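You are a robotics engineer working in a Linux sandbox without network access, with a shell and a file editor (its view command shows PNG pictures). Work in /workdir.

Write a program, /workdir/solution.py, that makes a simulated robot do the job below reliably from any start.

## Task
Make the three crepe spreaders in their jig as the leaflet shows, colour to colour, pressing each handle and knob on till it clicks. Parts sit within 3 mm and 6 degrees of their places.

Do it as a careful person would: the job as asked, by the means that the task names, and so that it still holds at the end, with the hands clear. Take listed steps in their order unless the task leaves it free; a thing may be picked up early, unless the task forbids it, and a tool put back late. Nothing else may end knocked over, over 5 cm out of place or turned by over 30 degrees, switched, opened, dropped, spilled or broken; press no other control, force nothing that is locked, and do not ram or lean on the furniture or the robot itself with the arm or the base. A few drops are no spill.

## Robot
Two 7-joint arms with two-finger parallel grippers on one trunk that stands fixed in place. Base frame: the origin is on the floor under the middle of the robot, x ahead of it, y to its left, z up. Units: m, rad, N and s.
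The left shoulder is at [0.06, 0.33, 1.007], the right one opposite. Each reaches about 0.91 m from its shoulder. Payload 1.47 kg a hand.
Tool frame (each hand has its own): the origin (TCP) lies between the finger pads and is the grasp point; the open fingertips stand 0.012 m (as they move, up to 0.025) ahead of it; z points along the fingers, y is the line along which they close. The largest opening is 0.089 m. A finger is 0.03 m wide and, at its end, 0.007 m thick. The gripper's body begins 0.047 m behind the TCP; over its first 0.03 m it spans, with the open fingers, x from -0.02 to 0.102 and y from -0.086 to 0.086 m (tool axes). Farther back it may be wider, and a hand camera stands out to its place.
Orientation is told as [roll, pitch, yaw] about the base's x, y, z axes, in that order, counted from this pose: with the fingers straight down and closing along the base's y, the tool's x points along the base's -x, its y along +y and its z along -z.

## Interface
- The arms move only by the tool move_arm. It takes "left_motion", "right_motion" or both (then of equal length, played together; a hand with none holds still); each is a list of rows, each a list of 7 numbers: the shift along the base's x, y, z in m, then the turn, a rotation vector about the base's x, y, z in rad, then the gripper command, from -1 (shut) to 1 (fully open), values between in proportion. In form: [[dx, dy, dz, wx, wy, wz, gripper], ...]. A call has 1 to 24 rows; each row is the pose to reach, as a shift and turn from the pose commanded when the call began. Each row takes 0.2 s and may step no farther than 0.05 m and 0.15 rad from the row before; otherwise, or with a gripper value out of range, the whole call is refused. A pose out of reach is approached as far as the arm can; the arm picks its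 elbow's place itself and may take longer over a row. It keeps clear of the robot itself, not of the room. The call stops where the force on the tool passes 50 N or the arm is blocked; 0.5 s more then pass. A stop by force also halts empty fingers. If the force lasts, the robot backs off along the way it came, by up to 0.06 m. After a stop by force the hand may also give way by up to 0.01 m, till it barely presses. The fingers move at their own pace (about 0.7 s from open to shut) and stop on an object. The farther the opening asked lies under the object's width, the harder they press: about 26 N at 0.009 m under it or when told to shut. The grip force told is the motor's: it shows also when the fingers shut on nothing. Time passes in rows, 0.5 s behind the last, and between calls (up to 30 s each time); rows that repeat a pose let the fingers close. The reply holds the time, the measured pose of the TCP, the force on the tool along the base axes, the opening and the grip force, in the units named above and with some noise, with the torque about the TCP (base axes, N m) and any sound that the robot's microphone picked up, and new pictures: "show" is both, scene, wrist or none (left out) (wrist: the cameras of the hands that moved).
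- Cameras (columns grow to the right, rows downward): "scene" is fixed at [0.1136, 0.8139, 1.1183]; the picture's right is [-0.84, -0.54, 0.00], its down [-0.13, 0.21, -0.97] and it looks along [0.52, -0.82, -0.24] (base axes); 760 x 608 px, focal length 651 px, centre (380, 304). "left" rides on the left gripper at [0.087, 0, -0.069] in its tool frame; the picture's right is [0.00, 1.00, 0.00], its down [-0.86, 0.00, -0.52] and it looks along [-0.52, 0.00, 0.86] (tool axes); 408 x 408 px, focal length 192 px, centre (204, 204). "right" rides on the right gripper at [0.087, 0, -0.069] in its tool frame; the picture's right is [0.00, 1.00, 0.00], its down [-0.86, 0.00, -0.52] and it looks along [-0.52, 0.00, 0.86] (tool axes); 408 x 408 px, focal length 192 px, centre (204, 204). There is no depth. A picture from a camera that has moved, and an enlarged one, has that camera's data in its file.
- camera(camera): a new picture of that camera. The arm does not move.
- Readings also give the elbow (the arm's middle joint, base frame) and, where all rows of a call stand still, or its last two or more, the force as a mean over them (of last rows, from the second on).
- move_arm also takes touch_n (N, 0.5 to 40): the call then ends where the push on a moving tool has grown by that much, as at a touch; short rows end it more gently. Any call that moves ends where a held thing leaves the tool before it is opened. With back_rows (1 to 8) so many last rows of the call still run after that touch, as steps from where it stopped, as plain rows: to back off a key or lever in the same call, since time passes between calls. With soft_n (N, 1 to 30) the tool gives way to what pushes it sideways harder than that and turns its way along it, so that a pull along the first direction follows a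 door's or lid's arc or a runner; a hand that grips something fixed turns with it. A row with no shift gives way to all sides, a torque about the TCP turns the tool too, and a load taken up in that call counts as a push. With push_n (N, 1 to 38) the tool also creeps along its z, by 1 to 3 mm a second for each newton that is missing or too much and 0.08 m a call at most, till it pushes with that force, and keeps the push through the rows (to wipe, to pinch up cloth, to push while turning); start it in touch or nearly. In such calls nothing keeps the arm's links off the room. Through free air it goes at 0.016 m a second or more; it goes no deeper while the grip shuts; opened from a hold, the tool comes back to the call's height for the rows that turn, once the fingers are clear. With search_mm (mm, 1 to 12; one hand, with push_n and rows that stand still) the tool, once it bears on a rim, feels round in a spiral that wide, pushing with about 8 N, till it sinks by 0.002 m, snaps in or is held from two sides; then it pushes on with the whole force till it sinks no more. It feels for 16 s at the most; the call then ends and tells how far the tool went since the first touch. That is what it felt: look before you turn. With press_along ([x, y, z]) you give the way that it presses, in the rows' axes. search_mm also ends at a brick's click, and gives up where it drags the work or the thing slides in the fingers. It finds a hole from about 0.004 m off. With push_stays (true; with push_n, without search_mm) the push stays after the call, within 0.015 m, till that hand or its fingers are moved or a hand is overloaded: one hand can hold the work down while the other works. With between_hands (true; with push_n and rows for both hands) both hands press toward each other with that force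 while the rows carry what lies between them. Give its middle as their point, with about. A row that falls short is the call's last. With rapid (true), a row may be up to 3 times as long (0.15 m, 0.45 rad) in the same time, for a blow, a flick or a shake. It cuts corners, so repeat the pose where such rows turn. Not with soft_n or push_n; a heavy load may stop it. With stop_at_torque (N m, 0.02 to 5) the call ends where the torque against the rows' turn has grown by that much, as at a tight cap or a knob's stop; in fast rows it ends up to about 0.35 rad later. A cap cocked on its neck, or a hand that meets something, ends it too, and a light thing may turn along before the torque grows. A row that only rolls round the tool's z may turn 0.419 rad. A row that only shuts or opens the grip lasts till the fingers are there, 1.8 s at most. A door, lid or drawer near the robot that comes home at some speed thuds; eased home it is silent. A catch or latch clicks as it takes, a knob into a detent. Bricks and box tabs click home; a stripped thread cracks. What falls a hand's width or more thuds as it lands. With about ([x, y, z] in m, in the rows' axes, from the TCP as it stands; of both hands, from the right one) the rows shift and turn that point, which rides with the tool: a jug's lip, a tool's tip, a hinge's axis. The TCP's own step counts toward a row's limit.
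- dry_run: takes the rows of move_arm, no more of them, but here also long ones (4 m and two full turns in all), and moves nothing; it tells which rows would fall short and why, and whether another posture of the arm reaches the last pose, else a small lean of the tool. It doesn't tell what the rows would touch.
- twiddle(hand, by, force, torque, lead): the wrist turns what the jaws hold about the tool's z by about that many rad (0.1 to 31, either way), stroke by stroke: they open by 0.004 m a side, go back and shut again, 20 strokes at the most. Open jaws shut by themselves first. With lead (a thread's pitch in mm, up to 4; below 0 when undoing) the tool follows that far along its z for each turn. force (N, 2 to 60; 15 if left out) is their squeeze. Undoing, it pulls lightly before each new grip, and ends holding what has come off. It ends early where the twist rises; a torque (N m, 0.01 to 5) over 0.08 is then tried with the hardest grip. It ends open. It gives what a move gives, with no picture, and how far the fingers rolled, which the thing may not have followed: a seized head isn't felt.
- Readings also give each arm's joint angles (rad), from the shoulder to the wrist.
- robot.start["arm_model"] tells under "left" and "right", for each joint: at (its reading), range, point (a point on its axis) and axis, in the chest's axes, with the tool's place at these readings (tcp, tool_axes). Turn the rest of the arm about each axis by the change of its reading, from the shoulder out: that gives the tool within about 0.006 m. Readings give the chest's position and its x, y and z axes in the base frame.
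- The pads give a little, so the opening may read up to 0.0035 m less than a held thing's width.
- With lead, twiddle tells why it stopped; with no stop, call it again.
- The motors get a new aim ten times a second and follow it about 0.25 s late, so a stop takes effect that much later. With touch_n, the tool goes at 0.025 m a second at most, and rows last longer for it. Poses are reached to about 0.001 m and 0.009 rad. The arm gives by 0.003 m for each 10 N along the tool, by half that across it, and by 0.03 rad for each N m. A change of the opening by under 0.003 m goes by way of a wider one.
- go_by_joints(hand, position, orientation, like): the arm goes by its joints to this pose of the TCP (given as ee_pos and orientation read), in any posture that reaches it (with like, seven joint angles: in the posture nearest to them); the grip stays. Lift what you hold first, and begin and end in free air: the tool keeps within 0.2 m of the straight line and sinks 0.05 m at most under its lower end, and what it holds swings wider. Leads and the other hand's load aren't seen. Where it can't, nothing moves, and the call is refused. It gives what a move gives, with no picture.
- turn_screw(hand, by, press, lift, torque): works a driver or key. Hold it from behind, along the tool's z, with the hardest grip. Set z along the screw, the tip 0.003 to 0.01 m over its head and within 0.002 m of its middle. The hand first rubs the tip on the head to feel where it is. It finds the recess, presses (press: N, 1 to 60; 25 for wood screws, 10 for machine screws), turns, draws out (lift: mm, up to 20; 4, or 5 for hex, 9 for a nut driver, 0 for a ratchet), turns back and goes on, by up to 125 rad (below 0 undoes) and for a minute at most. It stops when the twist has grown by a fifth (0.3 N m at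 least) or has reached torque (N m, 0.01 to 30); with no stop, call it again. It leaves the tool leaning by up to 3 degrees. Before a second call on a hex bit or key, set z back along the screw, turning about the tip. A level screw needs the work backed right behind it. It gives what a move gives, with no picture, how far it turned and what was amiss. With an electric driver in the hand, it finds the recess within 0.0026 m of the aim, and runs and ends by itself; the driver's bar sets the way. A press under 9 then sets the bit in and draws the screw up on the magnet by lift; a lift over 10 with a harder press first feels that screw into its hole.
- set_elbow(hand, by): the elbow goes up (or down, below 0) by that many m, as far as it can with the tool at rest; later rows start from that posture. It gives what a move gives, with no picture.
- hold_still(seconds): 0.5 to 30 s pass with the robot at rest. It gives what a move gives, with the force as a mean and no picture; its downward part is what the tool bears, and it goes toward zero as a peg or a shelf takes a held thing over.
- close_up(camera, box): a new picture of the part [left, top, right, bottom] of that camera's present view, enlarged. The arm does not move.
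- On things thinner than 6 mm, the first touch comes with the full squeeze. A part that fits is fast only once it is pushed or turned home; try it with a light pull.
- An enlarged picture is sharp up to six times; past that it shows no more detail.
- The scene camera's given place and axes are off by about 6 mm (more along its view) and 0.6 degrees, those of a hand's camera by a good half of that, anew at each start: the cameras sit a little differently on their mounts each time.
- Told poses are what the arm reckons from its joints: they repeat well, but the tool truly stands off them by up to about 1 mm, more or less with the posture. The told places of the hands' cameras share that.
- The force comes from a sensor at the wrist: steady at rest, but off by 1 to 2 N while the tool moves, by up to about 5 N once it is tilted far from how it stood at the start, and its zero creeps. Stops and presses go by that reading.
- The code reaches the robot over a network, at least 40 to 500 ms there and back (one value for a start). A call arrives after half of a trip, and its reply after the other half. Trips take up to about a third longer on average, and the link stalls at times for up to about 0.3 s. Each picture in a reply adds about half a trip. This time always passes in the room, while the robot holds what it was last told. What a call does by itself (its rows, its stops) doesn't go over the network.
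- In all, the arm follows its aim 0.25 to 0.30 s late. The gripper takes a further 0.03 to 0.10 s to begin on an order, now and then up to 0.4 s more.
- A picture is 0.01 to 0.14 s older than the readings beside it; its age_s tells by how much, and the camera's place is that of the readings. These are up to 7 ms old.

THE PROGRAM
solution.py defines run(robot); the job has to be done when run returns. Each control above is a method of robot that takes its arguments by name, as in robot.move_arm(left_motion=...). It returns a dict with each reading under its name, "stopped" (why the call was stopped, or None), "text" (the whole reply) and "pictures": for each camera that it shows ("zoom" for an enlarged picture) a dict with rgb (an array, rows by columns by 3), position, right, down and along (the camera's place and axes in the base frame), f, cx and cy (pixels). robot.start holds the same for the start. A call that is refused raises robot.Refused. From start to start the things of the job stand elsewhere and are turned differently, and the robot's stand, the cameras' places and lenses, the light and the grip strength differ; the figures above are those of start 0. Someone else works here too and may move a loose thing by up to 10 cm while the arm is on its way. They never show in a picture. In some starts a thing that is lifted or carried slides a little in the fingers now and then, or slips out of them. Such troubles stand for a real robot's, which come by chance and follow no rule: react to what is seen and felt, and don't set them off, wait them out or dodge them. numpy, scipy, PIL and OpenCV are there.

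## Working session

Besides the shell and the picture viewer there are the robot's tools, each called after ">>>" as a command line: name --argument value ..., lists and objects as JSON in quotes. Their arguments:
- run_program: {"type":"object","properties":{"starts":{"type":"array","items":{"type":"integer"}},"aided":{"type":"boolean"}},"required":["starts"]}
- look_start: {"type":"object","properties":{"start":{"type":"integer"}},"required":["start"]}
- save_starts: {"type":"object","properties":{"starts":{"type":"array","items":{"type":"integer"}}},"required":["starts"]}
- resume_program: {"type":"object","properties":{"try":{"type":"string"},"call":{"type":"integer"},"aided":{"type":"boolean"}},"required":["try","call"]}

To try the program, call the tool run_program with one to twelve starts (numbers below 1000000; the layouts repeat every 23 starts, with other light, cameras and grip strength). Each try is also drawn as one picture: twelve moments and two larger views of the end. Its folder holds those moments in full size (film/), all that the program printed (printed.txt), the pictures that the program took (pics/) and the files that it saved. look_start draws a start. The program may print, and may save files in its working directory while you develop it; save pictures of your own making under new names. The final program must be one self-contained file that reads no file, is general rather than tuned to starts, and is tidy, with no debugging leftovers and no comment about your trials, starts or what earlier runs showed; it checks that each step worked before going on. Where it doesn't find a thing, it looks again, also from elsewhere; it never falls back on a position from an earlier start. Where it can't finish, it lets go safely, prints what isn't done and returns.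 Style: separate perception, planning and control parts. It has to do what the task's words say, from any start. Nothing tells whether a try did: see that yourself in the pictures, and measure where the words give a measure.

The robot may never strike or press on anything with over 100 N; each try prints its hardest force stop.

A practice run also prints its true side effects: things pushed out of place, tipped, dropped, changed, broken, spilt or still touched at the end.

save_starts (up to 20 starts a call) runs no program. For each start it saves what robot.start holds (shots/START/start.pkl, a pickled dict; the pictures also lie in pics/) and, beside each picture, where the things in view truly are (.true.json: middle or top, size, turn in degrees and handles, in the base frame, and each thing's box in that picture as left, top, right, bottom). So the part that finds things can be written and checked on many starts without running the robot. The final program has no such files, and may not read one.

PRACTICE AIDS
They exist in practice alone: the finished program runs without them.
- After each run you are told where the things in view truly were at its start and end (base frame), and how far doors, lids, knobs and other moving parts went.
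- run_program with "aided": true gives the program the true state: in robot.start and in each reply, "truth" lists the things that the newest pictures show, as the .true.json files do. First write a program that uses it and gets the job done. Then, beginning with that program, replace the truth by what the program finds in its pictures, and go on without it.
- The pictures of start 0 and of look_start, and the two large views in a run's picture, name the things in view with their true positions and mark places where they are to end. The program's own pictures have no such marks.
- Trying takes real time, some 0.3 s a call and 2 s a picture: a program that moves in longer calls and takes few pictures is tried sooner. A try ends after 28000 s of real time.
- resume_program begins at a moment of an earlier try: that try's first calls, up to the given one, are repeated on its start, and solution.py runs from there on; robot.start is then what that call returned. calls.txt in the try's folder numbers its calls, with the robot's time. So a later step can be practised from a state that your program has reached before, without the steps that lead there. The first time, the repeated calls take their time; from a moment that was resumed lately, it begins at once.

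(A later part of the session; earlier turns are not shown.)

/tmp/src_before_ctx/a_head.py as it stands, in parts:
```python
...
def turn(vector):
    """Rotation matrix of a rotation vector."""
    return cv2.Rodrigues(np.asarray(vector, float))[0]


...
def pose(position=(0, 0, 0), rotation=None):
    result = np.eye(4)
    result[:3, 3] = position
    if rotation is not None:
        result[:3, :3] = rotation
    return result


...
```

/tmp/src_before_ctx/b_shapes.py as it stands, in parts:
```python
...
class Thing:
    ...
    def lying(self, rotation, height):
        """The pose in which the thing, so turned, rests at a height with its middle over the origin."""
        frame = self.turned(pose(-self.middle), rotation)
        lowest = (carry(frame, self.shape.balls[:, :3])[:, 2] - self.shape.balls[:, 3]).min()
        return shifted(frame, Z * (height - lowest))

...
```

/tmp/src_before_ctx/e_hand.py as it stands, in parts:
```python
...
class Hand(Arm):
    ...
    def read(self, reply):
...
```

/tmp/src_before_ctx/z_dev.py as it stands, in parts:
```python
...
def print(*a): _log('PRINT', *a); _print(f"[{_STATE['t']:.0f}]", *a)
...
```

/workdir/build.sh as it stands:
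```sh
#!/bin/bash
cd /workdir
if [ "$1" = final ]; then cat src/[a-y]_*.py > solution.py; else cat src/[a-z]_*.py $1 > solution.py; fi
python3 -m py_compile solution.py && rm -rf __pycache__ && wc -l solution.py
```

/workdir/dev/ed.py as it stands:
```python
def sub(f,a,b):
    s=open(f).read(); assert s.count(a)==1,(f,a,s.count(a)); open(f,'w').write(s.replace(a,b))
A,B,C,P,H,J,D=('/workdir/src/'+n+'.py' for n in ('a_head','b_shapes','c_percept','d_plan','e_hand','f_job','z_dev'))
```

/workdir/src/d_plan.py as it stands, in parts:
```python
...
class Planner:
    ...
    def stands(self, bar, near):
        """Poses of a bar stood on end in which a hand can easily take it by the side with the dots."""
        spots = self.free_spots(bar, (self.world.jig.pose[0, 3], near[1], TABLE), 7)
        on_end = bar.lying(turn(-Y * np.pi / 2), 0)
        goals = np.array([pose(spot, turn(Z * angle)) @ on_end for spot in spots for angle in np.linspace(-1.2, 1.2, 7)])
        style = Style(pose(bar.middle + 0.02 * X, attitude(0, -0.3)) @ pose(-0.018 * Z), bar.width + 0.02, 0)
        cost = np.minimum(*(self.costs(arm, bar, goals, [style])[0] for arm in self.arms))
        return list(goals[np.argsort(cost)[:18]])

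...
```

```bash
cd /workdir && cat src/c_percept.py
```

```text
# ======================================================================================
# Perception
# ======================================================================================

Edges = namedtuple('Edges', 'view points normals pixels found paint scale')
Fit = namedtuple('Fit', 'pose support count painted coloured error')
Sighting = namedtuple('Sighting', 'pose view')

# Spreads (three shifts, three turns) that hold a fit near its first guess.
RESTING = (0.02, 0.02, 0.0005, 0.003, 0.003, 0.06)
STANDING = (0.02, 0.02, 0.0005, 0.01, 0.01, 0.3)
LOOSE = (0.02, 0.02, 0.01, 0.3, 0.3, 0.3)
TUMBLED = (0.01, 0.01, 0.01, 0.4, 0.4, 0.4)
SEATED = (0.004, 0.004, 0.004, 0.05, 0.05, 0.05)
HELD = (0.002, 0.001, 0.002, 0.008, 0.03, 0.008)

COARSE = (0.007, 0.004, 0.002, 0.001)
CLOSE_BY = 6000  # pixels per metre


def chroma(rgb):
    """How red, green and blue a colour is, whatever its brightness; then how wooden."""
    r, g, b = np.moveaxis(np.log(rgb + 8.0), -1, 0)
    red = r - g - 0.7 * np.maximum(g - b, 0) - np.maximum(b - g, 0)
    wood = ramp(r - b, 0.08, 0.25) * ramp(r - g, -0.08, 0.0) * (1 - ramp(red, 0.25, 0.45))
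    return np.stack([red, g - np.maximum(r, b), b - np.maximum(r, g), wood], -1).astype(np.float32)


FAINT = np.array([0.10, 0.05, -0.12])
VIVID = np.array([0.45, 0.32, 0.20])


def sample(image, pixels):
    """Values of an image at pixel positions, given as an array of n x m x 2."""
    pixels = np.clip(pixels, -5, 5000).astype(np.float32)
    return np.concatenate([cv2.remap(image, pixels[k:k + 30000], None, cv2.INTER_LINEAR,
                                     borderMode=cv2.BORDER_REPLICATE) for k in range(0, len(pixels), 30000)])


class Lens:
    """How a hand's camera truly sits on its mount: a shift and a turn in the camera's axes."""

    def __init__(self):
        self.error = np.zeros(6)


class View:
    """A picture from a hand's camera, with the pose and opening of that hand."""

    def __init__(self, picture, lens, tool, opening):
        self.rgb = np.asarray(picture['rgb'], np.float32)
        self.size = np.array(self.rgb.shape[1::-1])
        axes = np.column_stack([picture['right'], picture['down'], picture['along']])
        self.told = pose(picture['position'], turn(turn_vector(axes)))
        self.focal = picture['f']
        self.centre = np.array([picture['cx'], picture['cy']]) - 0.5
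        self.lens, self.tool = lens, tool
        self.gripper = placed(tool, gripper_boxes(opening))
        self.soft = cv2.GaussianBlur(self.rgb, (0, 0), 0.7)
        self.chroma = chroma(self.soft)

    @property
    def pose(self):
        return self.told @ pose(self.lens.error[:3], turn(self.lens.error[3:]))

    def project(self, points):
        """Pixels and depths of points."""
        local = carry(inverse(self.pose), points)
        depth = np.maximum(local[..., 2], 0.005)
        return local[..., :2] / depth[..., None] * self.focal + self.centre, depth

    def rays(self, pixels):
        flat = (np.asarray(pixels, float) - self.centre) / self.focal
        return unit(np.concatenate([flat, np.ones_like(flat[..., :1])], -1)) @ self.pose[:3, :3].T

    def within(self, pixels, border=2):
        return ((pixels >= border) & (pixels <= self.size - 1 - border)).all(-1)

    def sees(self, points, boxes):
        pixels, depth = self.project(points)
        return self.within(pixels) & (depth > 0.02) & ~Boxes(self.gripper + boxes).hide(self.pose[:3, 3], points)

    def patches(self, paint):
        """Middles of the patches of one colour: vivid ones, their thickest places, and faint spots on wood."""
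        level = self.chroma[..., paint]
        wooden = cv2.blur(self.chroma[..., WOOD], (9, 9)) > 0.35
        spots = (level > FAINT[paint]) & (level - cv2.blur(level, (11, 11)) > 0.12) & wooden
        vivid = (level > VIVID[paint]).astype(np.uint8)
        depth = cv2.distanceTransform(cv2.morphologyEx(vivid, cv2.MORPH_CLOSE, np.ones((3, 3))), cv2.DIST_L2, 5)
        thickest = (depth > 4) & (depth >= cv2.dilate(depth, np.ones((11, 11))))
        found = []
        for mask, least in ((vivid, 6), (thickest, 1), (spots, 3)):
            _, _, stats, middles = cv2.connectedComponentsWithStats(mask.astype(np.uint8))
            for k in 1 + np.argsort(-stats[1:, 4])[:25]:
                if stats[k, 4] >= least and all(np.hypot(*(middles[k] - other)) > 2 for other in found):
                    found.append(middles[k])
        return np.array(found).reshape(-1, 2)


# ---- Fitting a shape's outline to the pictures ---------------------------------------

def outline(shape, at, view):
    """Points of the shape's rim and rings in a view: outward picture normals, paint, and which are rim."""
    hulls = []
    for corners, paint in shape.pieces:
        pixels, depth = view.project(carry(at, corners))
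        order = cv2.convexHull(pixels.astype(np.float32), returnPoints=False)[:, 0]
        a, b = order, np.roll(order, -1)
        side = pixels[b] - pixels[a]
        normal = unit(side[:, ::-1] * (1, -1))
        normal *= np.sign(np.sum(normal * (pixels[a] - pixels[a].mean(0))))
        ends = np.cumsum(np.linalg.norm(side, axis=1)) + 1e-9
        count = int(np.clip(ends[-1] / 3, 18, 160))
        marks = (np.arange(count) + 0.5) * ends[-1] / count
        k = np.searchsorted(ends, marks)
        share = 1 - (ends[k] - marks) / (np.linalg.norm(side[k], axis=1) + 1e-9)
        share = share * depth[a[k]] / (share * depth[a[k]] + (1 - share) * depth[b[k]])
        points = corners[a[k]] + share[:, None] * (corners[b[k]] - corners[a[k]])
        hulls.append((points, normal[k], np.full(count, paint), normal, np.sum(normal * pixels[a], 1)))
    points, normals, paints = (np.concatenate([hull[k] for hull in hulls]) for k in range(3))
    beyond = view.project(carry(at, points))[0] + 1.5 * normals
    free = ~np.any([(beyond @ normal.T < limit).all(1) for *_, normal, limit in hulls], 0)
    if shape.band:
        paints[(points[:, 2] > shape.band[0]) & (points[:, 2] < shape.band[1])] = shape.band[2]
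    groups = [(points[free], normals[free], paints[free], free[free])]
    eye = carry(inverse(at), view.pose[:3, 3])
    for ring in shape.rings:
        here, along, inside = (view.project(carry(at, ring.points + 1e-4 * way))[0]
                               for way in (0, ring.tangent, ring.inward))
        normal = unit((along - here)[:, ::-1] * (1, -1))
        normal *= -np.sign(np.sum(normal * (inside - here), 1))[:, None]
        shown = np.sum(unit(eye - ring.points) * ring.facing, 1) > 0.25
        groups.append((ring.points[shown], normal[shown], np.full(shown.sum(), ring.paint), ~shown[shown]))
    return tuple(np.concatenate(column) for column in zip(*groups))


def trace(shape, at, view, reach, blockers):
    """Look across the expected outline, as far as reach, for the edges in the picture."""
    points, normals, paint, on_rim = outline(shape, at, view)
    pixels, depth = view.project(carry(at, points))
    shown = view.within(pixels, 4) & (depth > 0.02) & ~blockers.hide(view.pose[:3, 3], carry(at, points))
    if not shown.any():
        return None
    points, normals, paint, pixels = points[shown], normals[shown], paint[shown], pixels[shown]
    scale = view.focal / depth[shown]
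    span = np.clip(reach * scale, 1.5, 40)
    steps = np.arange(-np.ceil(span.max()) - 3, np.ceil(span.max()) + 3.1, 0.5)
    line = pixels[:, None] + steps[None, :, None] * normals[:, None]
    aside = (normals[:, ::-1] * (0.8, -0.8))[:, None]
    colours = sum(sample(view.rgb, line + k * aside) for k in (-1, 0, 1)) / 3
    slope = np.zeros(colours.shape[:2])
    slope[:, 1:-1] = np.linalg.norm(colours[:, 2:] - colours[:, :-2], axis=-1)
    inner, outer, offsets = colours[:, :-8], colours[:, 8:], steps[4:-4]
    rows, column = np.arange(len(points)), np.minimum(paint, WOOD)
    level_in, level_out = chroma(inner)[rows, :, column], chroma(outer)[rows, :, column]
    light_in, light_out = inner.sum(-1) + 30, outer.sum(-1) + 30
    contrast = np.abs(inner - outer).sum(-1) / (light_in + light_out)
    faint = FAINT[np.minimum(paint, BLUE)][:, None]
    gate = np.select(
        [paint[:, None] == WOOD, paint[:, None] == DARK],
        [level_in * ramp(contrast, 0.025, 0.07), ramp(light_out / light_in, 1.1, 1.4)],
        ramp(level_in - level_out, 0.08, 0.25) * ramp(level_in, faint - 0.1, faint + 0.1))
    glare = ramp(inner.min(-1), 130, 180) * ramp(light_in / light_out, 1.1, 1.3)
    gate = np.maximum(gate, glare * on_rim[shown, None])
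    if shape.glossy and scale.min() > CLOSE_BY:
        gate = np.maximum(gate, 0.8 * ramp(contrast, 0.02, 0.08))
    near = np.exp(-0.7 * (offsets / span[:, None]) ** 2) * (np.abs(offsets) <= span[:, None])
    peak = (slope[:, 4:-4] >= slope[:, 3:-5]) & (slope[:, 4:-4] >= slope[:, 5:-3])
    merit = np.sqrt(slope[:, 4:-4]) * gate * near * peak * (gate > 0.4)
    best = merit.argmax(1)
    window = best[:, None] + np.arange(2, 7)
    weights = slope[rows[:, None], window] ** 3 + 1e-9
    offset = (steps[window] * weights).sum(1) / weights.sum(1)
    return Edges(view, points, normals, pixels + offset[:, None] * normals, merit[rows, best] > 0.8, paint, scale)


def misfit(edges, at):
    """How many pixels each outline point lies outside the edge that was found for it."""
    return np.sum((edges.view.project(carry(at, edges.points))[0] - edges.pixels) * edges.normals, 1)


def fit(shape, guess, views, spread, boxes=(), reaches=COARSE, axes=np.eye(3), pivot=(0, 0, 0)):
    """The pose near a guess at which the shape's outline lies best on the pictures' edges.

    spread tells how far the pivot may shift along, and the shape turn about, the given axes.
    The fit tells what was found of the outline (support, count) and of its coloured stretches
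    (painted, coloured), each as a share and as a number of points, and a mean error from 0 to 1.
    """
    blockers = [Boxes(view.gripper + list(boxes)) for view in views]
    basis = np.kron(np.eye(2), axes)
    stiffness = basis @ np.diag(1 / np.square(spread)) @ basis.T
    at = guess.copy()
    for reach in reaches:
        traced = [trace(shape, at, view, reach, hidden) for view, hidden in zip(views, blockers)]
        traced = [edges for edges in traced if edges]
        if not traced:
            return Fit(guess, 0.0, 0, 0.0, 0, 1.0)
        for _ in range(3):
            centre = carry(at, pivot)
            strayed = np.r_[centre - carry(guess, pivot), turn_vector(at[:3, :3] @ guess[:3, :3].T)]
            hessian, pull = stiffness.copy(), stiffness @ strayed
            for edges in traced:
                camera, points = edges.view.pose, carry(at, edges.points)
                local = carry(inverse(camera), points)
                slant = -np.sum(edges.normals * local[:, :2], 1) / local[:, 2]
                push = np.column_stack([edges.normals, slant]) @ camera[:3, :3].T * edges.scale[:, None]
                jacobian = np.hstack([push, np.cross(points - centre, push)])
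                error = misfit(edges, at)
                noise = 0.8 + 0.0003 * edges.scale
                weight = edges.found / noise ** 2 / (1 + (error / (0.3 + 0.25 * reach * edges.scale)) ** 2)
                hessian += jacobian.T @ (jacobian * weight[:, None])
                pull += jacobian.T @ (weight * error)
            step = -np.linalg.solve(hessian, pull)
            at = pose(centre + step[:3], turn(step[3:])) @ pose(-centre) @ at
    off = np.concatenate([np.where(e.found, np.abs(misfit(e, at)) / (0.6 + 0.0005 * e.scale), 1) for e in traced])
    good, painted = off < 1, np.concatenate([e.paint < WOOD for e in traced])
    coloured = good[painted].sum()
    return Fit(at, good.mean(), good.sum(), (coloured + 2 * (good.mean() - 0.15)) / (painted.sum() + 2), coloured,
               np.minimum(off, 1).mean())


def calibrate(lens, views, jig, boxes):
    """Find how a camera sits on its mount from several views of the jig; gives the jig's pose."""
    at = jig.pose
    for reach in (0.008, 0.004, 0.002, 0.001):
        traced = [trace(jig.shape, at, view, reach, Boxes(view.gripper + boxes)) for view in views]
        traced = [edges for edges in traced if edges]

        def errors(values, start=at):
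            lens.error = values[:6]
            moved = start @ pose((*values[6:8], 0), turn(Z * values[8]))
            prior = values / np.repeat((0.004, 0.008, 0.05), 3)
            return np.concatenate([(misfit(e, moved) / e.scale)[e.found] / 0.001 for e in traced] + [prior])

        values = least_squares(errors, np.r_[lens.error, 0, 0, 0], loss='soft_l1', f_scale=0.3, x_scale=0.001).x
        lens.error = values[:6]
        at = at @ pose((*values[6:8], 0), turn(Z * values[8]))
    return at


# ---- Finding things ------------------------------------------------------------------

def likeness(probes, poses, view):
    """A quick score, 0 to 1, for each of many poses: do the probes fall on the right paint?"""
    paint = probes[:, 4].astype(int)
    points = np.einsum('nij,kj->nki', poses[:, :3, :3], probes[:, :3]) + poses[:, None, :3, 3]
    pixels, depth = view.project(points)
    level = sample(view.chroma, pixels)[:, np.arange(len(paint)), paint]
    column = np.minimum(paint, BLUE)
    score = np.where(paint == WOOD, level, ramp(level, FAINT[column] - 0.1, VIVID[column]))
    rod = probes[:, 3] > 0
    if rod.any():
        along = unit(pixels[:, rod][:, -1] - pixels[:, rod][:, 0])
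        across = (along[:, ::-1] * (1, -1))[:, None]
        radius = (probes[rod, 3] * view.focal / depth[:, rod])[..., None]
        contrast = 0
        for side in (-1, 1):
            inner, outer = (sample(view.soft, pixels[:, rod] + side * across * reach)
                            for reach in (0.55 * radius, 1.3 * radius + 1))
            contrast += ramp(np.abs(inner - outer).sum(-1) / (inner + outer + 20).sum(-1), 0.02, 0.15)
        score[:, rod] *= 0.3 + 0.35 * contrast
    return np.where(view.within(pixels), score, 0.2).mean(1)


def distinct(poses, scores, points, apart, count):
    """The best poses that put the given points at clearly different places."""
    places = np.einsum('nij,kj->nki', poses[:, :3, :3], points) + poses[:, None, :3, 3]
    scores, chosen = scores.copy(), []
    while len(chosen) < count and scores.max(initial=0) > 0.3:
        k = scores.argmax()
        chosen.append(poses[k])
        scores[np.linalg.norm(places - places[k], axis=-1).max(1) < apart] = 0
    return chosen


def on_patches(shape, view, attitudes):
    """Poses that put one of the shape's anchors on a patch of its colour.

    attitudes are poses with the rotations and heights to try.
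    """
    eye, poses = view.pose[:3, 3], [attitudes[:0]]
    rays = {paint: view.rays(view.patches(paint)) for paint in {paint for _, paint in shape.anchors}}
    for anchor, paint in shape.anchors:
        offset = attitudes[:, :3, :3] @ anchor
        drop = attitudes[:, 2, 3] + offset[:, 2] - eye[2]
        for ray in rays[paint][rays[paint][:, 2] < -0.2]:
            moved = attitudes.copy()
            moved[:, :3, 3] = eye + ray * (drop / ray[2])[:, None] - offset
            poses.append(moved[drop < -0.02])
    return np.concatenate(poses)


def on_wood(bar, view, world):
    """Poses of a bar that lies level, dots down, with its middle where the view shows wood."""
    low, high = world.bench()
    grid = np.stack(np.meshgrid(*map(np.arange, low, high, (0.008, 0.008)), [0]), -1).reshape(-1, 3)
    poses = []
    for height in (0, BOARD, 0.03):
        attitudes = headings(48, bar.lying(turn(X * np.pi), TABLE + height))[:24]
        middles = grid + carry(attitudes[0], bar.middle)
        wooden = sample(view.chroma, view.project(middles)[0][None])[0, :, WOOD] > 0.5
        places = grid[wooden & view.sees(middles, [])]
        poses.append(np.tile(attitudes, (len(places), 1, 1)))
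        poses[-1][:, :3, 3] += np.repeat(places, len(attitudes), 0)
    return np.concatenate(poses)


def guesses(thing, probes, view, poses, world, count):
    """The likeliest of many poses, leaving out those that are hidden, off the bench or inside other things."""
    scores = likeness(probes, poses, view) if len(poses) else np.zeros(0)
    best = np.argsort(-scores)[:3000]
    poses, scores = poses[best], scores[best]
    if thing in world.parts and len(poses):
        middles, anchors = (poses[:, :3, :3] @ point + poses[:, :3, 3]
                            for point in (thing.middle, thing.shape.anchors[0][0]))
        scores *= world.on_bench(middles)
        scores *= Boxes(world.boxes(without=[thing, world.base_of(thing)])).distance(middles) > 0.35 * thing.width
        scores *= view.sees(anchors + thing.width / 2 * unit(view.pose[:3, 3] - anchors), world.boxes(without=[thing]))
    return distinct(poses, scores, probes[:, :3], 0.012, count)


def convincing(found):
    """Whether enough of a shape was found. Glare may wash out some of its colour if the rest fits well."""
    return found.count >= 12 and (min(found.support, found.painted) > 0.55 or found.support + found.painted > 1.25)


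def merit(found):
    return (found.support + found.painted + 0.3 * ramp(found.coloured, 0, 8)) * found.count / (found.count + 10)


def best_of(fits):
    return max(filter(convincing, fits), key=merit, default=None)


def fits_by_colour(thing, view, attitudes, spread, world, count):
    """The convincing fits of a thing to the patches of its colour in a view."""
    starts = guesses(thing, thing.shape.probes, view, on_patches(thing.shape, view, attitudes), world, count)
    boxes = world.boxes(without=[thing])
    return list(filter(convincing, (fit(thing.shape, start, [view], spread, boxes, pivot=thing.middle)
                                    for start in starts)))


def headings(count, attitude):
    return np.array([pose(rotation=turn(Z * 2 * np.pi * k / count)) @ attitude for k in range(count)])


def find_upright(thing, views, world):
    """Find a thing the right way up, on the table or in the stand."""
    height, count, spread = {
        'jig': (0, 120, RESTING), 'bar': (BAR_HEIGHT, 180, RESTING),
        'handle': (STAND_TOP, 1, STANDING), 'knob': (0, 1, RESTING)}[thing.kind]
    attitudes = headings(count, pose(Z * (TABLE + height)))
    singles = [found for view in views for found in fits_by_colour(thing, view, attitudes, spread, world, 4)]
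    singles = sorted(singles, key=merit, reverse=True)[:4]
    joint = best_of(fit(thing.shape, found.pose, views, spread, world.boxes(without=[thing]), pivot=thing.middle)
                    for found in singles)
    return joint or best_of(found for found in singles if found.support > 0.8 and found.count > 60)


def fallen_attitudes(part):
    """Rotations and heights in which a dropped part may lie: on the table, the board or other parts."""
    if part.kind == 'handle':
        leans = [turn(Y * (np.pi / 2 - rise)) for rise in (-0.3, -0.15, 0, 0.15, 0.3, 0.5, 0.8, 1.1, 1.35, 1.57)]
    elif part.kind == 'bar':
        leans = [turn(Y * rise) @ turn(X * roll) for rise in (-0.16, 0, 0.16) for roll in (0, -1.57, 1.57)]
        leans.append(turn(-Y * np.pi / 2))
    else:
        leans = [np.eye(3)]
    return np.concatenate([headings(1 if part.kind == 'knob' else 90, part.lying(lean, TABLE + height))
                           for lean, height in product(leans, (0, BOARD, 0.03))])


def is_scenery(bar, at, view, world):
    """Whether a bar's fit has only caught other wood: beyond the bench, on a known thing, or on the jig's board."""
    eye, boxes = view.pose[:3, 3], world.boxes(without=[bar])
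    spine = carry(at, bar.middle + np.outer(np.linspace(-0.45, 0.45, 12), X * BAR_LENGTH[bar.colour]))
    rays = unit(spine + Z * BAR_HEIGHT / 2 - eye)
    on_table = eye + rays * ((TABLE - eye[2]) / rays[:, 2:])
    covered = Boxes(world.boxes(without=[bar, world.jig])).hide(eye, on_table)
    if covered.mean() > 0.6 or world.on_bench(on_table).mean() < 0.3:
        return True
    board = carry(world.jig.pose, [(*np.multiply(shares, BOARD_HALF), BOARD + 0.001)
                                   for shares in product(np.linspace(-0.95, 0.95, 24), repeat=2)])
    aside = np.linalg.norm(unit(board - eye)[:, None] - rays, axis=-1).min(1) * np.linalg.norm(spine[6] - eye)
    board = board[(aside < 0.03) & view.sees(board, boxes + placed(at, bar.shape.boxes))]
    if len(board) < 8:
        return False
    own, beside = (np.median(sample(view.soft, view.project(points)[0][None]).sum(-1)) for points in (on_table, board))
    return own < 1.33 * beside


def find_anyhow(part, view, world):
    """Find a part however it lies. A knob is taken for a ball; a bar needn't show its dots."""
    attitudes = np.concatenate([fallen_attitudes(part), world.seat(part)[None]])
    fits = fits_by_colour(part, view, attitudes, LOOSE, world, 10 if part.kind == 'knob' else 6)
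    if part.kind != 'bar':
        return best_of(fits)
    boxes = world.boxes(without=[part])
    spine = np.array([(x, 0, -BAR_HEIGHT / 2, 0.0125, WOOD)
                      for x in np.linspace(-1, 1, 8) * (BAR_LENGTH[part.colour] / 2 - 0.006)])
    starts = guesses(part, spine, view, on_wood(part, view, world), world, 12)
    starts += [] if part.pose is None else [part.pose @ roll for roll in part.rolls()]
    fits += [fit(part.shape, start, [view], LOOSE, boxes, pivot=part.middle) for start in starts]
    fits = [found for found in fits
            if convincing(found) and found.count > 40 and not is_scenery(part, found.pose, view, world)]
    found = min(fits, key=lambda found: found.error, default=None)
    return found and best_of(fit(part.shape, found.pose @ roll, [view], LOOSE, boxes, pivot=part.middle)
                             for roll in part.rolls())


def lacks_hole(at, view):
    """Whether a knob's base would face the camera, and yet no hole shows in it."""
    hole, face = (sample(view.soft, view.project(carry(at, spokes(12) * radius))[0][None]).sum(-1)
                  for radius in (0.002, 0.0075))
    return angle_between(view.pose[:3, 3] - at[:3, 3], -at[:3, 2]) < 0.9 and hole.min() > 0.7 * np.median(face)


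def fit_turned_knob(knob, at, views, boxes):
    """The best fit of a knob about a pose, whichever way its axis points."""
    axes = [axis for axis in product((-1, 0, 1), repeat=3) if any(axis)]
    starts = [knob.turned(at, turn(Z * heading_of(axis)) @ turn(Y * angle_between(Z, np.array(axis)))) for axis in axes]
    fits = [fit(knob.shape, start, views, TUMBLED, boxes, COARSE[1:], pivot=knob.middle) for start in starts]
    return min(fits, key=lambda found: found.error + 0.3 * any(lacks_hole(found.pose, view) for view in views))


def bears_out(part, at, sighting):
    """Whether a pose lies on the line of sight along which the part was sighted."""
    eye = sighting.view.pose[:3, 3]
    aside = np.cross(carry(at, part.middle) - eye, unit(carry(sighting.pose, part.middle) - eye))
    return np.linalg.norm(aside) < 0.03


def fit_sightings(part, sightings, world):
    """The pose of a part that agrees with sightings from several sides, or None."""
    views, boxes = [sighting.view for sighting in sightings], world.boxes(without=[part])
    if part.kind != 'knob':
        rolls = part.rolls() if part.kind == 'bar' else [np.eye(4)]
        found = best_of(fit(part.shape, sighting.pose @ roll, views, LOOSE, boxes, pivot=part.middle)
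                        for sighting in sightings for roll in rolls)
        return found.pose if found and all(bears_out(part, found.pose, sighting) for sighting in sightings) else None
    found = fit_turned_knob(part, sightings[-1].pose, views, boxes)
    if not convincing(found):
        return None
    return part.turned(found.pose, np.eye(3)) if is_upright(found.pose) else found.pose


def find_held(part, views, guess, boxes):
    """A part between the fingers: where it is expected, or slid and pivoted between the pads."""
    tool, half = views[0].tool, part.shape.boxes[0][1]
    pad = carry(tool, 0.012 * Z)

    def fit_from(start, reaches=COARSE):
        return fit(part.shape, start, views, HELD, boxes, reaches, tool[:3, :3], carry(inverse(start), pad))

    unmoved = min(fit_from(guess), fit_from(guess, COARSE[2:]), key=lambda found: found.error)
    if part.kind == 'knob':
        turned = unmoved if unmoved.error < 0.2 else fit_turned_knob(part, unmoved.pose, views, boxes)
        return best_of([turned if turned.error < min(unmoved.error - 0.1, 0.25) else unmoved])
    along = guess[:3, half.argmax()]
    across = np.cross(along, tool[:3, 1])
    poses = np.array([pose(pad, turn(tool[:3, 1] * angle)) @ shifted(guess, along * slide + across * aside - pad)
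                      for angle, slide, aside in product(np.arange(-1.2, 1.21, 0.06),
                                                         np.arange(-1, 1.01, 0.05) * half.max(), (-0.008, 0, 0.008))])
    others = distinct(poses, likeness(part.shape.probes, poses, views[0]), part.shape.probes[:, :3], 0.008, 3)
    others += [shifted(guess, along * slide) for slide in np.arange(-0.04, 0.021, 0.005)]
    moved = max(map(fit_from, others), key=merit)
    return best_of([moved if merit(moved) > merit(unmoved) + 0.12 else unmoved])


def find_again(thing, views, world):
    """A loose thing close to where it is thought to be, or None."""
    return best_of([fit(thing.shape, thing.pose, views, RESTING, world.boxes(without=[thing]), pivot=thing.middle)])


def find_base(part, views, world):
    """The thing that a part goes on, measured anew about the part's seat, or None. It needn't show its colour."""
    base = world.base_of(part)
    seat = carry(inverse(base.pose), world.seat(part)[:3, 3])
    lean = 0.012 if part.kind == 'knob' else 0.003
    spread = (0.003, 0.003, 0.0005, lean, lean, 0.02)
    found = fit(base.shape, base.pose, views, spread, world.boxes(without=[base]), pivot=seat)
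    return found if found.support > 0.6 and found.count >= 12 else None


def is_seated(part, views, world):
    """Whether the views show a part in its place."""
    seat = world.seat(part)
    found = fit(part.shape, seat, views, SEATED, world.boxes(without=[part]), pivot=part.middle)
    return convincing(found) and found.coloured > 3 and part.apart(seat, found.pose) < 0.004


def find_leaflet(views):
    """The leaflet's pose from its pale edges against the table, or None."""
    up, half = turn(Y * LEAFLET_LEAN) @ Z, LEAFLET_WIDTH / 2
    inner = [Y * y + 0.008 * up for y in np.linspace(0.01 - half, half - 0.01, 14)]
    outer = [Y * y - 0.01 * X for y in np.linspace(0.01 - half, half - 0.01, 14)]
    for side, height in product((-1, 1), (0.01, 0.03, 0.05, 0.07)):
        inner.append(Y * side * (half - 0.008) + height * up)
        outer.append(Y * side * (half + 0.01) + height * up)

    def score(x, y, yaw):
        places = np.stack(np.meshgrid(x, y, [TABLE]), -1).reshape(-1, 1, 3)
        total, seen = 0, 3
        for view in views:
            a, b = (view.project(places + np.array(points) @ turn(Z * yaw).T)[0] for points in (inner, outer))
            paper, table = np.log(sample(view.soft, a) + 8), np.log(sample(view.soft, b) + 8)
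            pale = 1 - ramp(np.ptp(paper, axis=-1), 0.3, 0.45)
            shown = view.within(a) & view.within(b)
            total = total + (shown * pale * np.clip(paper[..., 0] - table[..., 0], -0.1, 0.4) / 0.4).sum(1)
            seen = seen + shown.sum(1)
        k = np.argmax(total / seen)
        return (total / seen)[k], *places[k, 0, :2], yaw

    _, x, y, yaw = max(score(np.arange(0.68, 1.0, 0.008), np.arange(-0.5, 0.65, 0.015), yaw)
                       for yaw in np.arange(-0.45, 0.46, 0.045))
    near = np.arange(-0.016, 0.017, 0.002)
    best, x, y, yaw = max(score(x + near, y + near, yaw + more) for more in np.arange(-0.04, 0.041, 0.01))
    return pose((x, y, TABLE), turn(Z * yaw)) if best > 0.5 else None
```

```bash
cd /workdir && cat src/z_dev.py; awk 'length>120 {print FILENAME": "FNR": "length}' src/[a-y]*.py; python3 -m pyflakes --version; which pyflakes flake8 ruff pylint
```

```text
# ---- DEV ONLY ----
import pickle as _pickle, time as _time, traceback as _tb
np.set_printoptions(precision=4, suppress=True, linewidth=250)
_VIEWS = []; _MOVES = []; _STATE = {'truth': None, 't': 0, 'job': None, 't0': _time.time()}
_LOG = []; _print = print
def _log(*a): _LOG.append(f"[{_STATE['t']:6.1f}] " + ' '.join(map(str, a)))
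def print(*a): _log('PRINT', *a); _print(f"[{_STATE['t']:.0f}]", *a)
def _fs(f): return 'None' if not f else f"p={f.pose[:3,3]} z={f.pose[:3,2].round(3)} yaw={np.degrees(heading_of(f.pose[:3,0])):.1f} sup={f.support:.2f} pnt={f.painted:.2f} n={f.count} e={f.error:.2f}"
def _true(th):
    n = {RED: 'short', GREEN: 'medium', BLUE: 'long'}
    if th.colour is None or not _STATE['truth']: return None
    name = f'{COLOURS[th.colour]} handle knob' if th.kind == 'knob' else f'{n[th.colour]} spreader {th.kind}'
    T = _STATE['truth']; T = T['things'] if isinstance(T, dict) and 'things' in T else T
    return next((t for t in T if t['name'] == name), None)
def _err(th, f):
    t = _true(th)
    if not t: return ''
    return f" TRUE c={t['centre']} tilt={t.get('tilt')}" + (f" err={((carry(f.pose, th.middle) - t['centre']) * 1000).round(1)}" if f else '')
class _Spy:
    def __init__(s, robot): s._r = robot; s.start = robot.start; s.Refused = robot.Refused; s.n = 0
    def __getattr__(s, name):
        def call(**kw):
            side = kw.get('hand') or ('left' if 'left_motion' in kw else 'right')
            h = _STATE['job'] and next(h for h in _STATE['job'].hands if h.side == side)
            try: r = getattr(s._r, name)(**kw)
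            except s.Refused as e:
                _log('   REFUSED', name, e); raise
            s.n += 1
            _STATE['t'] = r.get('time', _STATE['t'])
            if r.get('pictures') and r.get('truth'): _STATE['truth'] = r['truth']
            if name == 'move_arm': _MOVES.append((s.n, side, h.joints, h.tool, kw, r[side + '_joint angles'], r['stopped'], r['time']))
            if name == 'dry_run':
                _MOVES.append((s.n, side, h.joints, h.tool, kw, None, r['text'], 0))
                if 'fall short' in r['text']: _log('   DRY', r['text'][:300])
            elif name in ('move_arm', 'go_by_joints'):
                rows = kw.get(side + '_motion')
                opt = {k: v for k, v in kw.items() if k in ('touch_n', 'show', 'search_mm', 'push_n')}
                heard = [l for l in r['text'].split('\n') if 'heard' in l]
                _log(f"   #{s.n} {side[0]} {'J' if rows is None else len(rows)} {'' if rows is None else (np.array(rows[-1][:3]) * 1000).round(1)} {opt or ''} p={r[side + '_ee_pos']} w={r[side + '_width']} F={r[side + '_ft_force']}",
                     *([f"q={np.round(r[side + '_joint angles'], 2)}"] if rows is None or len(rows) > 9 else []), *heard, ('STOP ' + r['stopped'][:110]) if r['stopped'] else '')
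            return r
        return call
_View_init = View.__init__
def _vi(self, picture, lens, tool, opening):
    _View_init(self, picture, lens, tool, opening)
    job = _STATE['job']; self.index = len(_VIEWS)
    hand = next(h for h in job.hands if h.lens is lens); w = job.world
    _VIEWS.append(dict(picture=picture, side=hand.side, lens=lens.error.copy(), tool=tool, opening=opening, t=_STATE['t'], truth=_STATE['truth'],
                       poses={str(t): t.pose for t in (w.jig, w.leaflet, w.stand, *w.parts)}, part=str(hand.part), hold=hand.hold))
View.__init__ = _vi
def _wrap(name, thing_at=0, views_at=1):
    f = globals()[name]
    def g(*a, **k):
        t = _time.time(); r = f(*a, **k)
        th = a[2].base_of(a[0]) if name == 'find_base' else a[thing_at]
        _log(f" {name} {th} v{[v.index for v in (a[views_at] if isinstance(a[views_at], list) else [a[views_at]])]} {r if name == 'is_seated' else _fs(r) + _err(th, r)} ({_time.time() - t:.1f}s)")
        return r
    globals()[name] = g
for _n in ('find_upright', 'find_again', 'find_held', 'find_anyhow', 'find_base', 'is_seated'): _wrap(_n)
_wrap('fit_turned_knob', 0, 2)
_fsi = fit_sightings
def fit_sightings(part, sightings, world):
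    r = _fsi(part, sightings, world); _log(' fit_sightings', part, None if r is None else (carry(r, part.middle), r[:3, 2].round(3)), _err(part, None)); return r
_fl = find_leaflet
def find_leaflet(views):
    r = _fl(views); _log(' leaflet', None if r is None else (r[:3, 3], round(float(heading_of(r[:3, 0])), 3))); return r
_cal = calibrate
def calibrate(lens, views, jig, boxes):
    r = _cal(lens, views, jig, boxes); _log(' calibrate', [v.index for v in views], lens.error * 1000, r[:3, 3], round(float(heading_of(r[:3, 0])), 4)); return r
def _ht(T):
    f = np.cross(Z, T[:3, 1]); return np.round([heading_of(f), np.arctan2(T[:3, 2] @ unit(f), -T[2, 2])], 2)
_pick = Planner.pick
def _pk(self, part, *a, **k):
    t = _time.time(); p = _pick(self, part, *a, **k)
    _log(f'PICK {part}', p and (p.arm.side, _ht(part.pose @ p.grip), p.grip[:3, 3], round(p.opening, 3), p.approach.postures[0].round(2)), f'({_time.time() - t:.1f}s)'); return p
Planner.pick = _pk
def _trace(name):
    f = getattr(Job, name)
    def g(self, *a, **k):
        _log(name.upper(), *[str(x) for x in a if isinstance(x, Thing)]); r = f(self, *a, **k)
        if isinstance(r, (bool, np.bool_)): _log(name.upper(), '->', r)
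        return r
    setattr(Job, name, g)
for _n in ('fit_part', 'insert', 'lower', 'release', 'free_hands', 'find', 'bring', 'set_down', 'rearrange', 'missing', 'shove'):
    if hasattr(Job, _n): _trace(_n)
_Job_init = Job.__init__
def _ji(self, robot): _Job_init(self, robot); _STATE['job'] = self
Job.__init__ = _ji
_run = run
def run(robot):
    try: _run(_Spy(robot))
    except Exception: print(_tb.format_exc())
    finally:
        _pickle.dump(_VIEWS, open('views.pkl', 'wb')); _pickle.dump(_MOVES, open('moves.pkl', 'wb')); _log('END real', round(_time.time() - _STATE['t0']), 'cpu', round(_time.process_time()), 'views', len(_VIEWS))
        open('log.txt', 'w').write('\n'.join(_LOG) + '\n')
src/d_plan.py: 497: 121
python3.13: No module named pyflakes
which: no pyflakes in (/usr/local/sbin:/usr/local/bin:/usr/sbin:/usr/bin:/sbin:/bin)
which: no flake8 in (/usr/local/sbin:/usr/local/bin:/usr/sbin:/usr/bin:/sbin:/bin)
which: no ruff in (/usr/local/sbin:/usr/local/bin:/usr/sbin:/usr/bin:/sbin:/bin)
which: no pylint in (/usr/local/sbin:/usr/local/bin:/usr/sbin:/usr/bin:/sbin:/bin)
```

```bash
cd /workdir && cat > dev/unused.py <<'EOF'
import ast,re,glob
src=''.join(open(f).read() for f in sorted(glob.glob('/workdir/src/[a-y]_*.py')))
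t=ast.parse(src)
defs=set();loads=set()
for n in ast.walk(t):
    if isinstance(n,(ast.FunctionDef,ast.ClassDef)): defs.add(n.name)
    elif isinstance(n,(ast.Import,ast.ImportFrom)): defs|={a.asname or a.name for a in n.names}
    elif isinstance(n,ast.Name): (loads if isinstance(n.ctx,ast.Load) else defs).add(n.id)
    elif isinstance(n,ast.Attribute): (loads if isinstance(n.ctx,ast.Load) else defs).add(n.attr)
print('never loaded:',sorted(defs-loads))
for f in ast.walk(t):
    if isinstance(f,ast.FunctionDef):
        st={n.id for n in ast.walk(f) if isinstance(n,ast.Name) and isinstance(n.ctx,ast.Store)}|{a.arg for a in f.args.args}
        ld={n.id for n in ast.walk(f) if isinstance(n,ast.Name) and isinstance(n.ctx,ast.Load)}
        u=st-ld-{'_','self'}
        if u: print(f.name,u)
for i,l in enumerate(src.split('\n')):
    if len(l)>120 or l.rstrip()!=l: print(i+1,len(l),l)
EOF
python3 dev/unused.py
```

```text
never loaded: ['_', '__str__']
1432 121         goals = np.array([pose(spot, turn(Z * angle)) @ on_end for spot in spots for angle in np.linspace(-1.2, 1.2, 7)])
```

```bash
cd /workdir && cat > /tmp/e4.py <<'EOF'
exec(open('/workdir/dev/ed.py').read())
sub(P,'''        on_end = bar.lying(turn(-Y * np.pi / 2), 0)
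        goals = np.array([pose(spot, turn(Z * angle)) @ on_end for spot in spots for angle in np.linspace(-1.2, 1.2, 7)])
''','''        on_end, angles = bar.lying(turn(-Y * np.pi / 2), 0), np.linspace(-1.2, 1.2, 7)
        goals = np.array([pose(spot, turn(Z * angle)) @ on_end for spot in spots for angle in angles])
''')
EOF
python3 /tmp/e4.py && ./build.sh && python3 dev/unused.py
```

```text
2162 solution.py
never loaded: ['_', '__str__']
```

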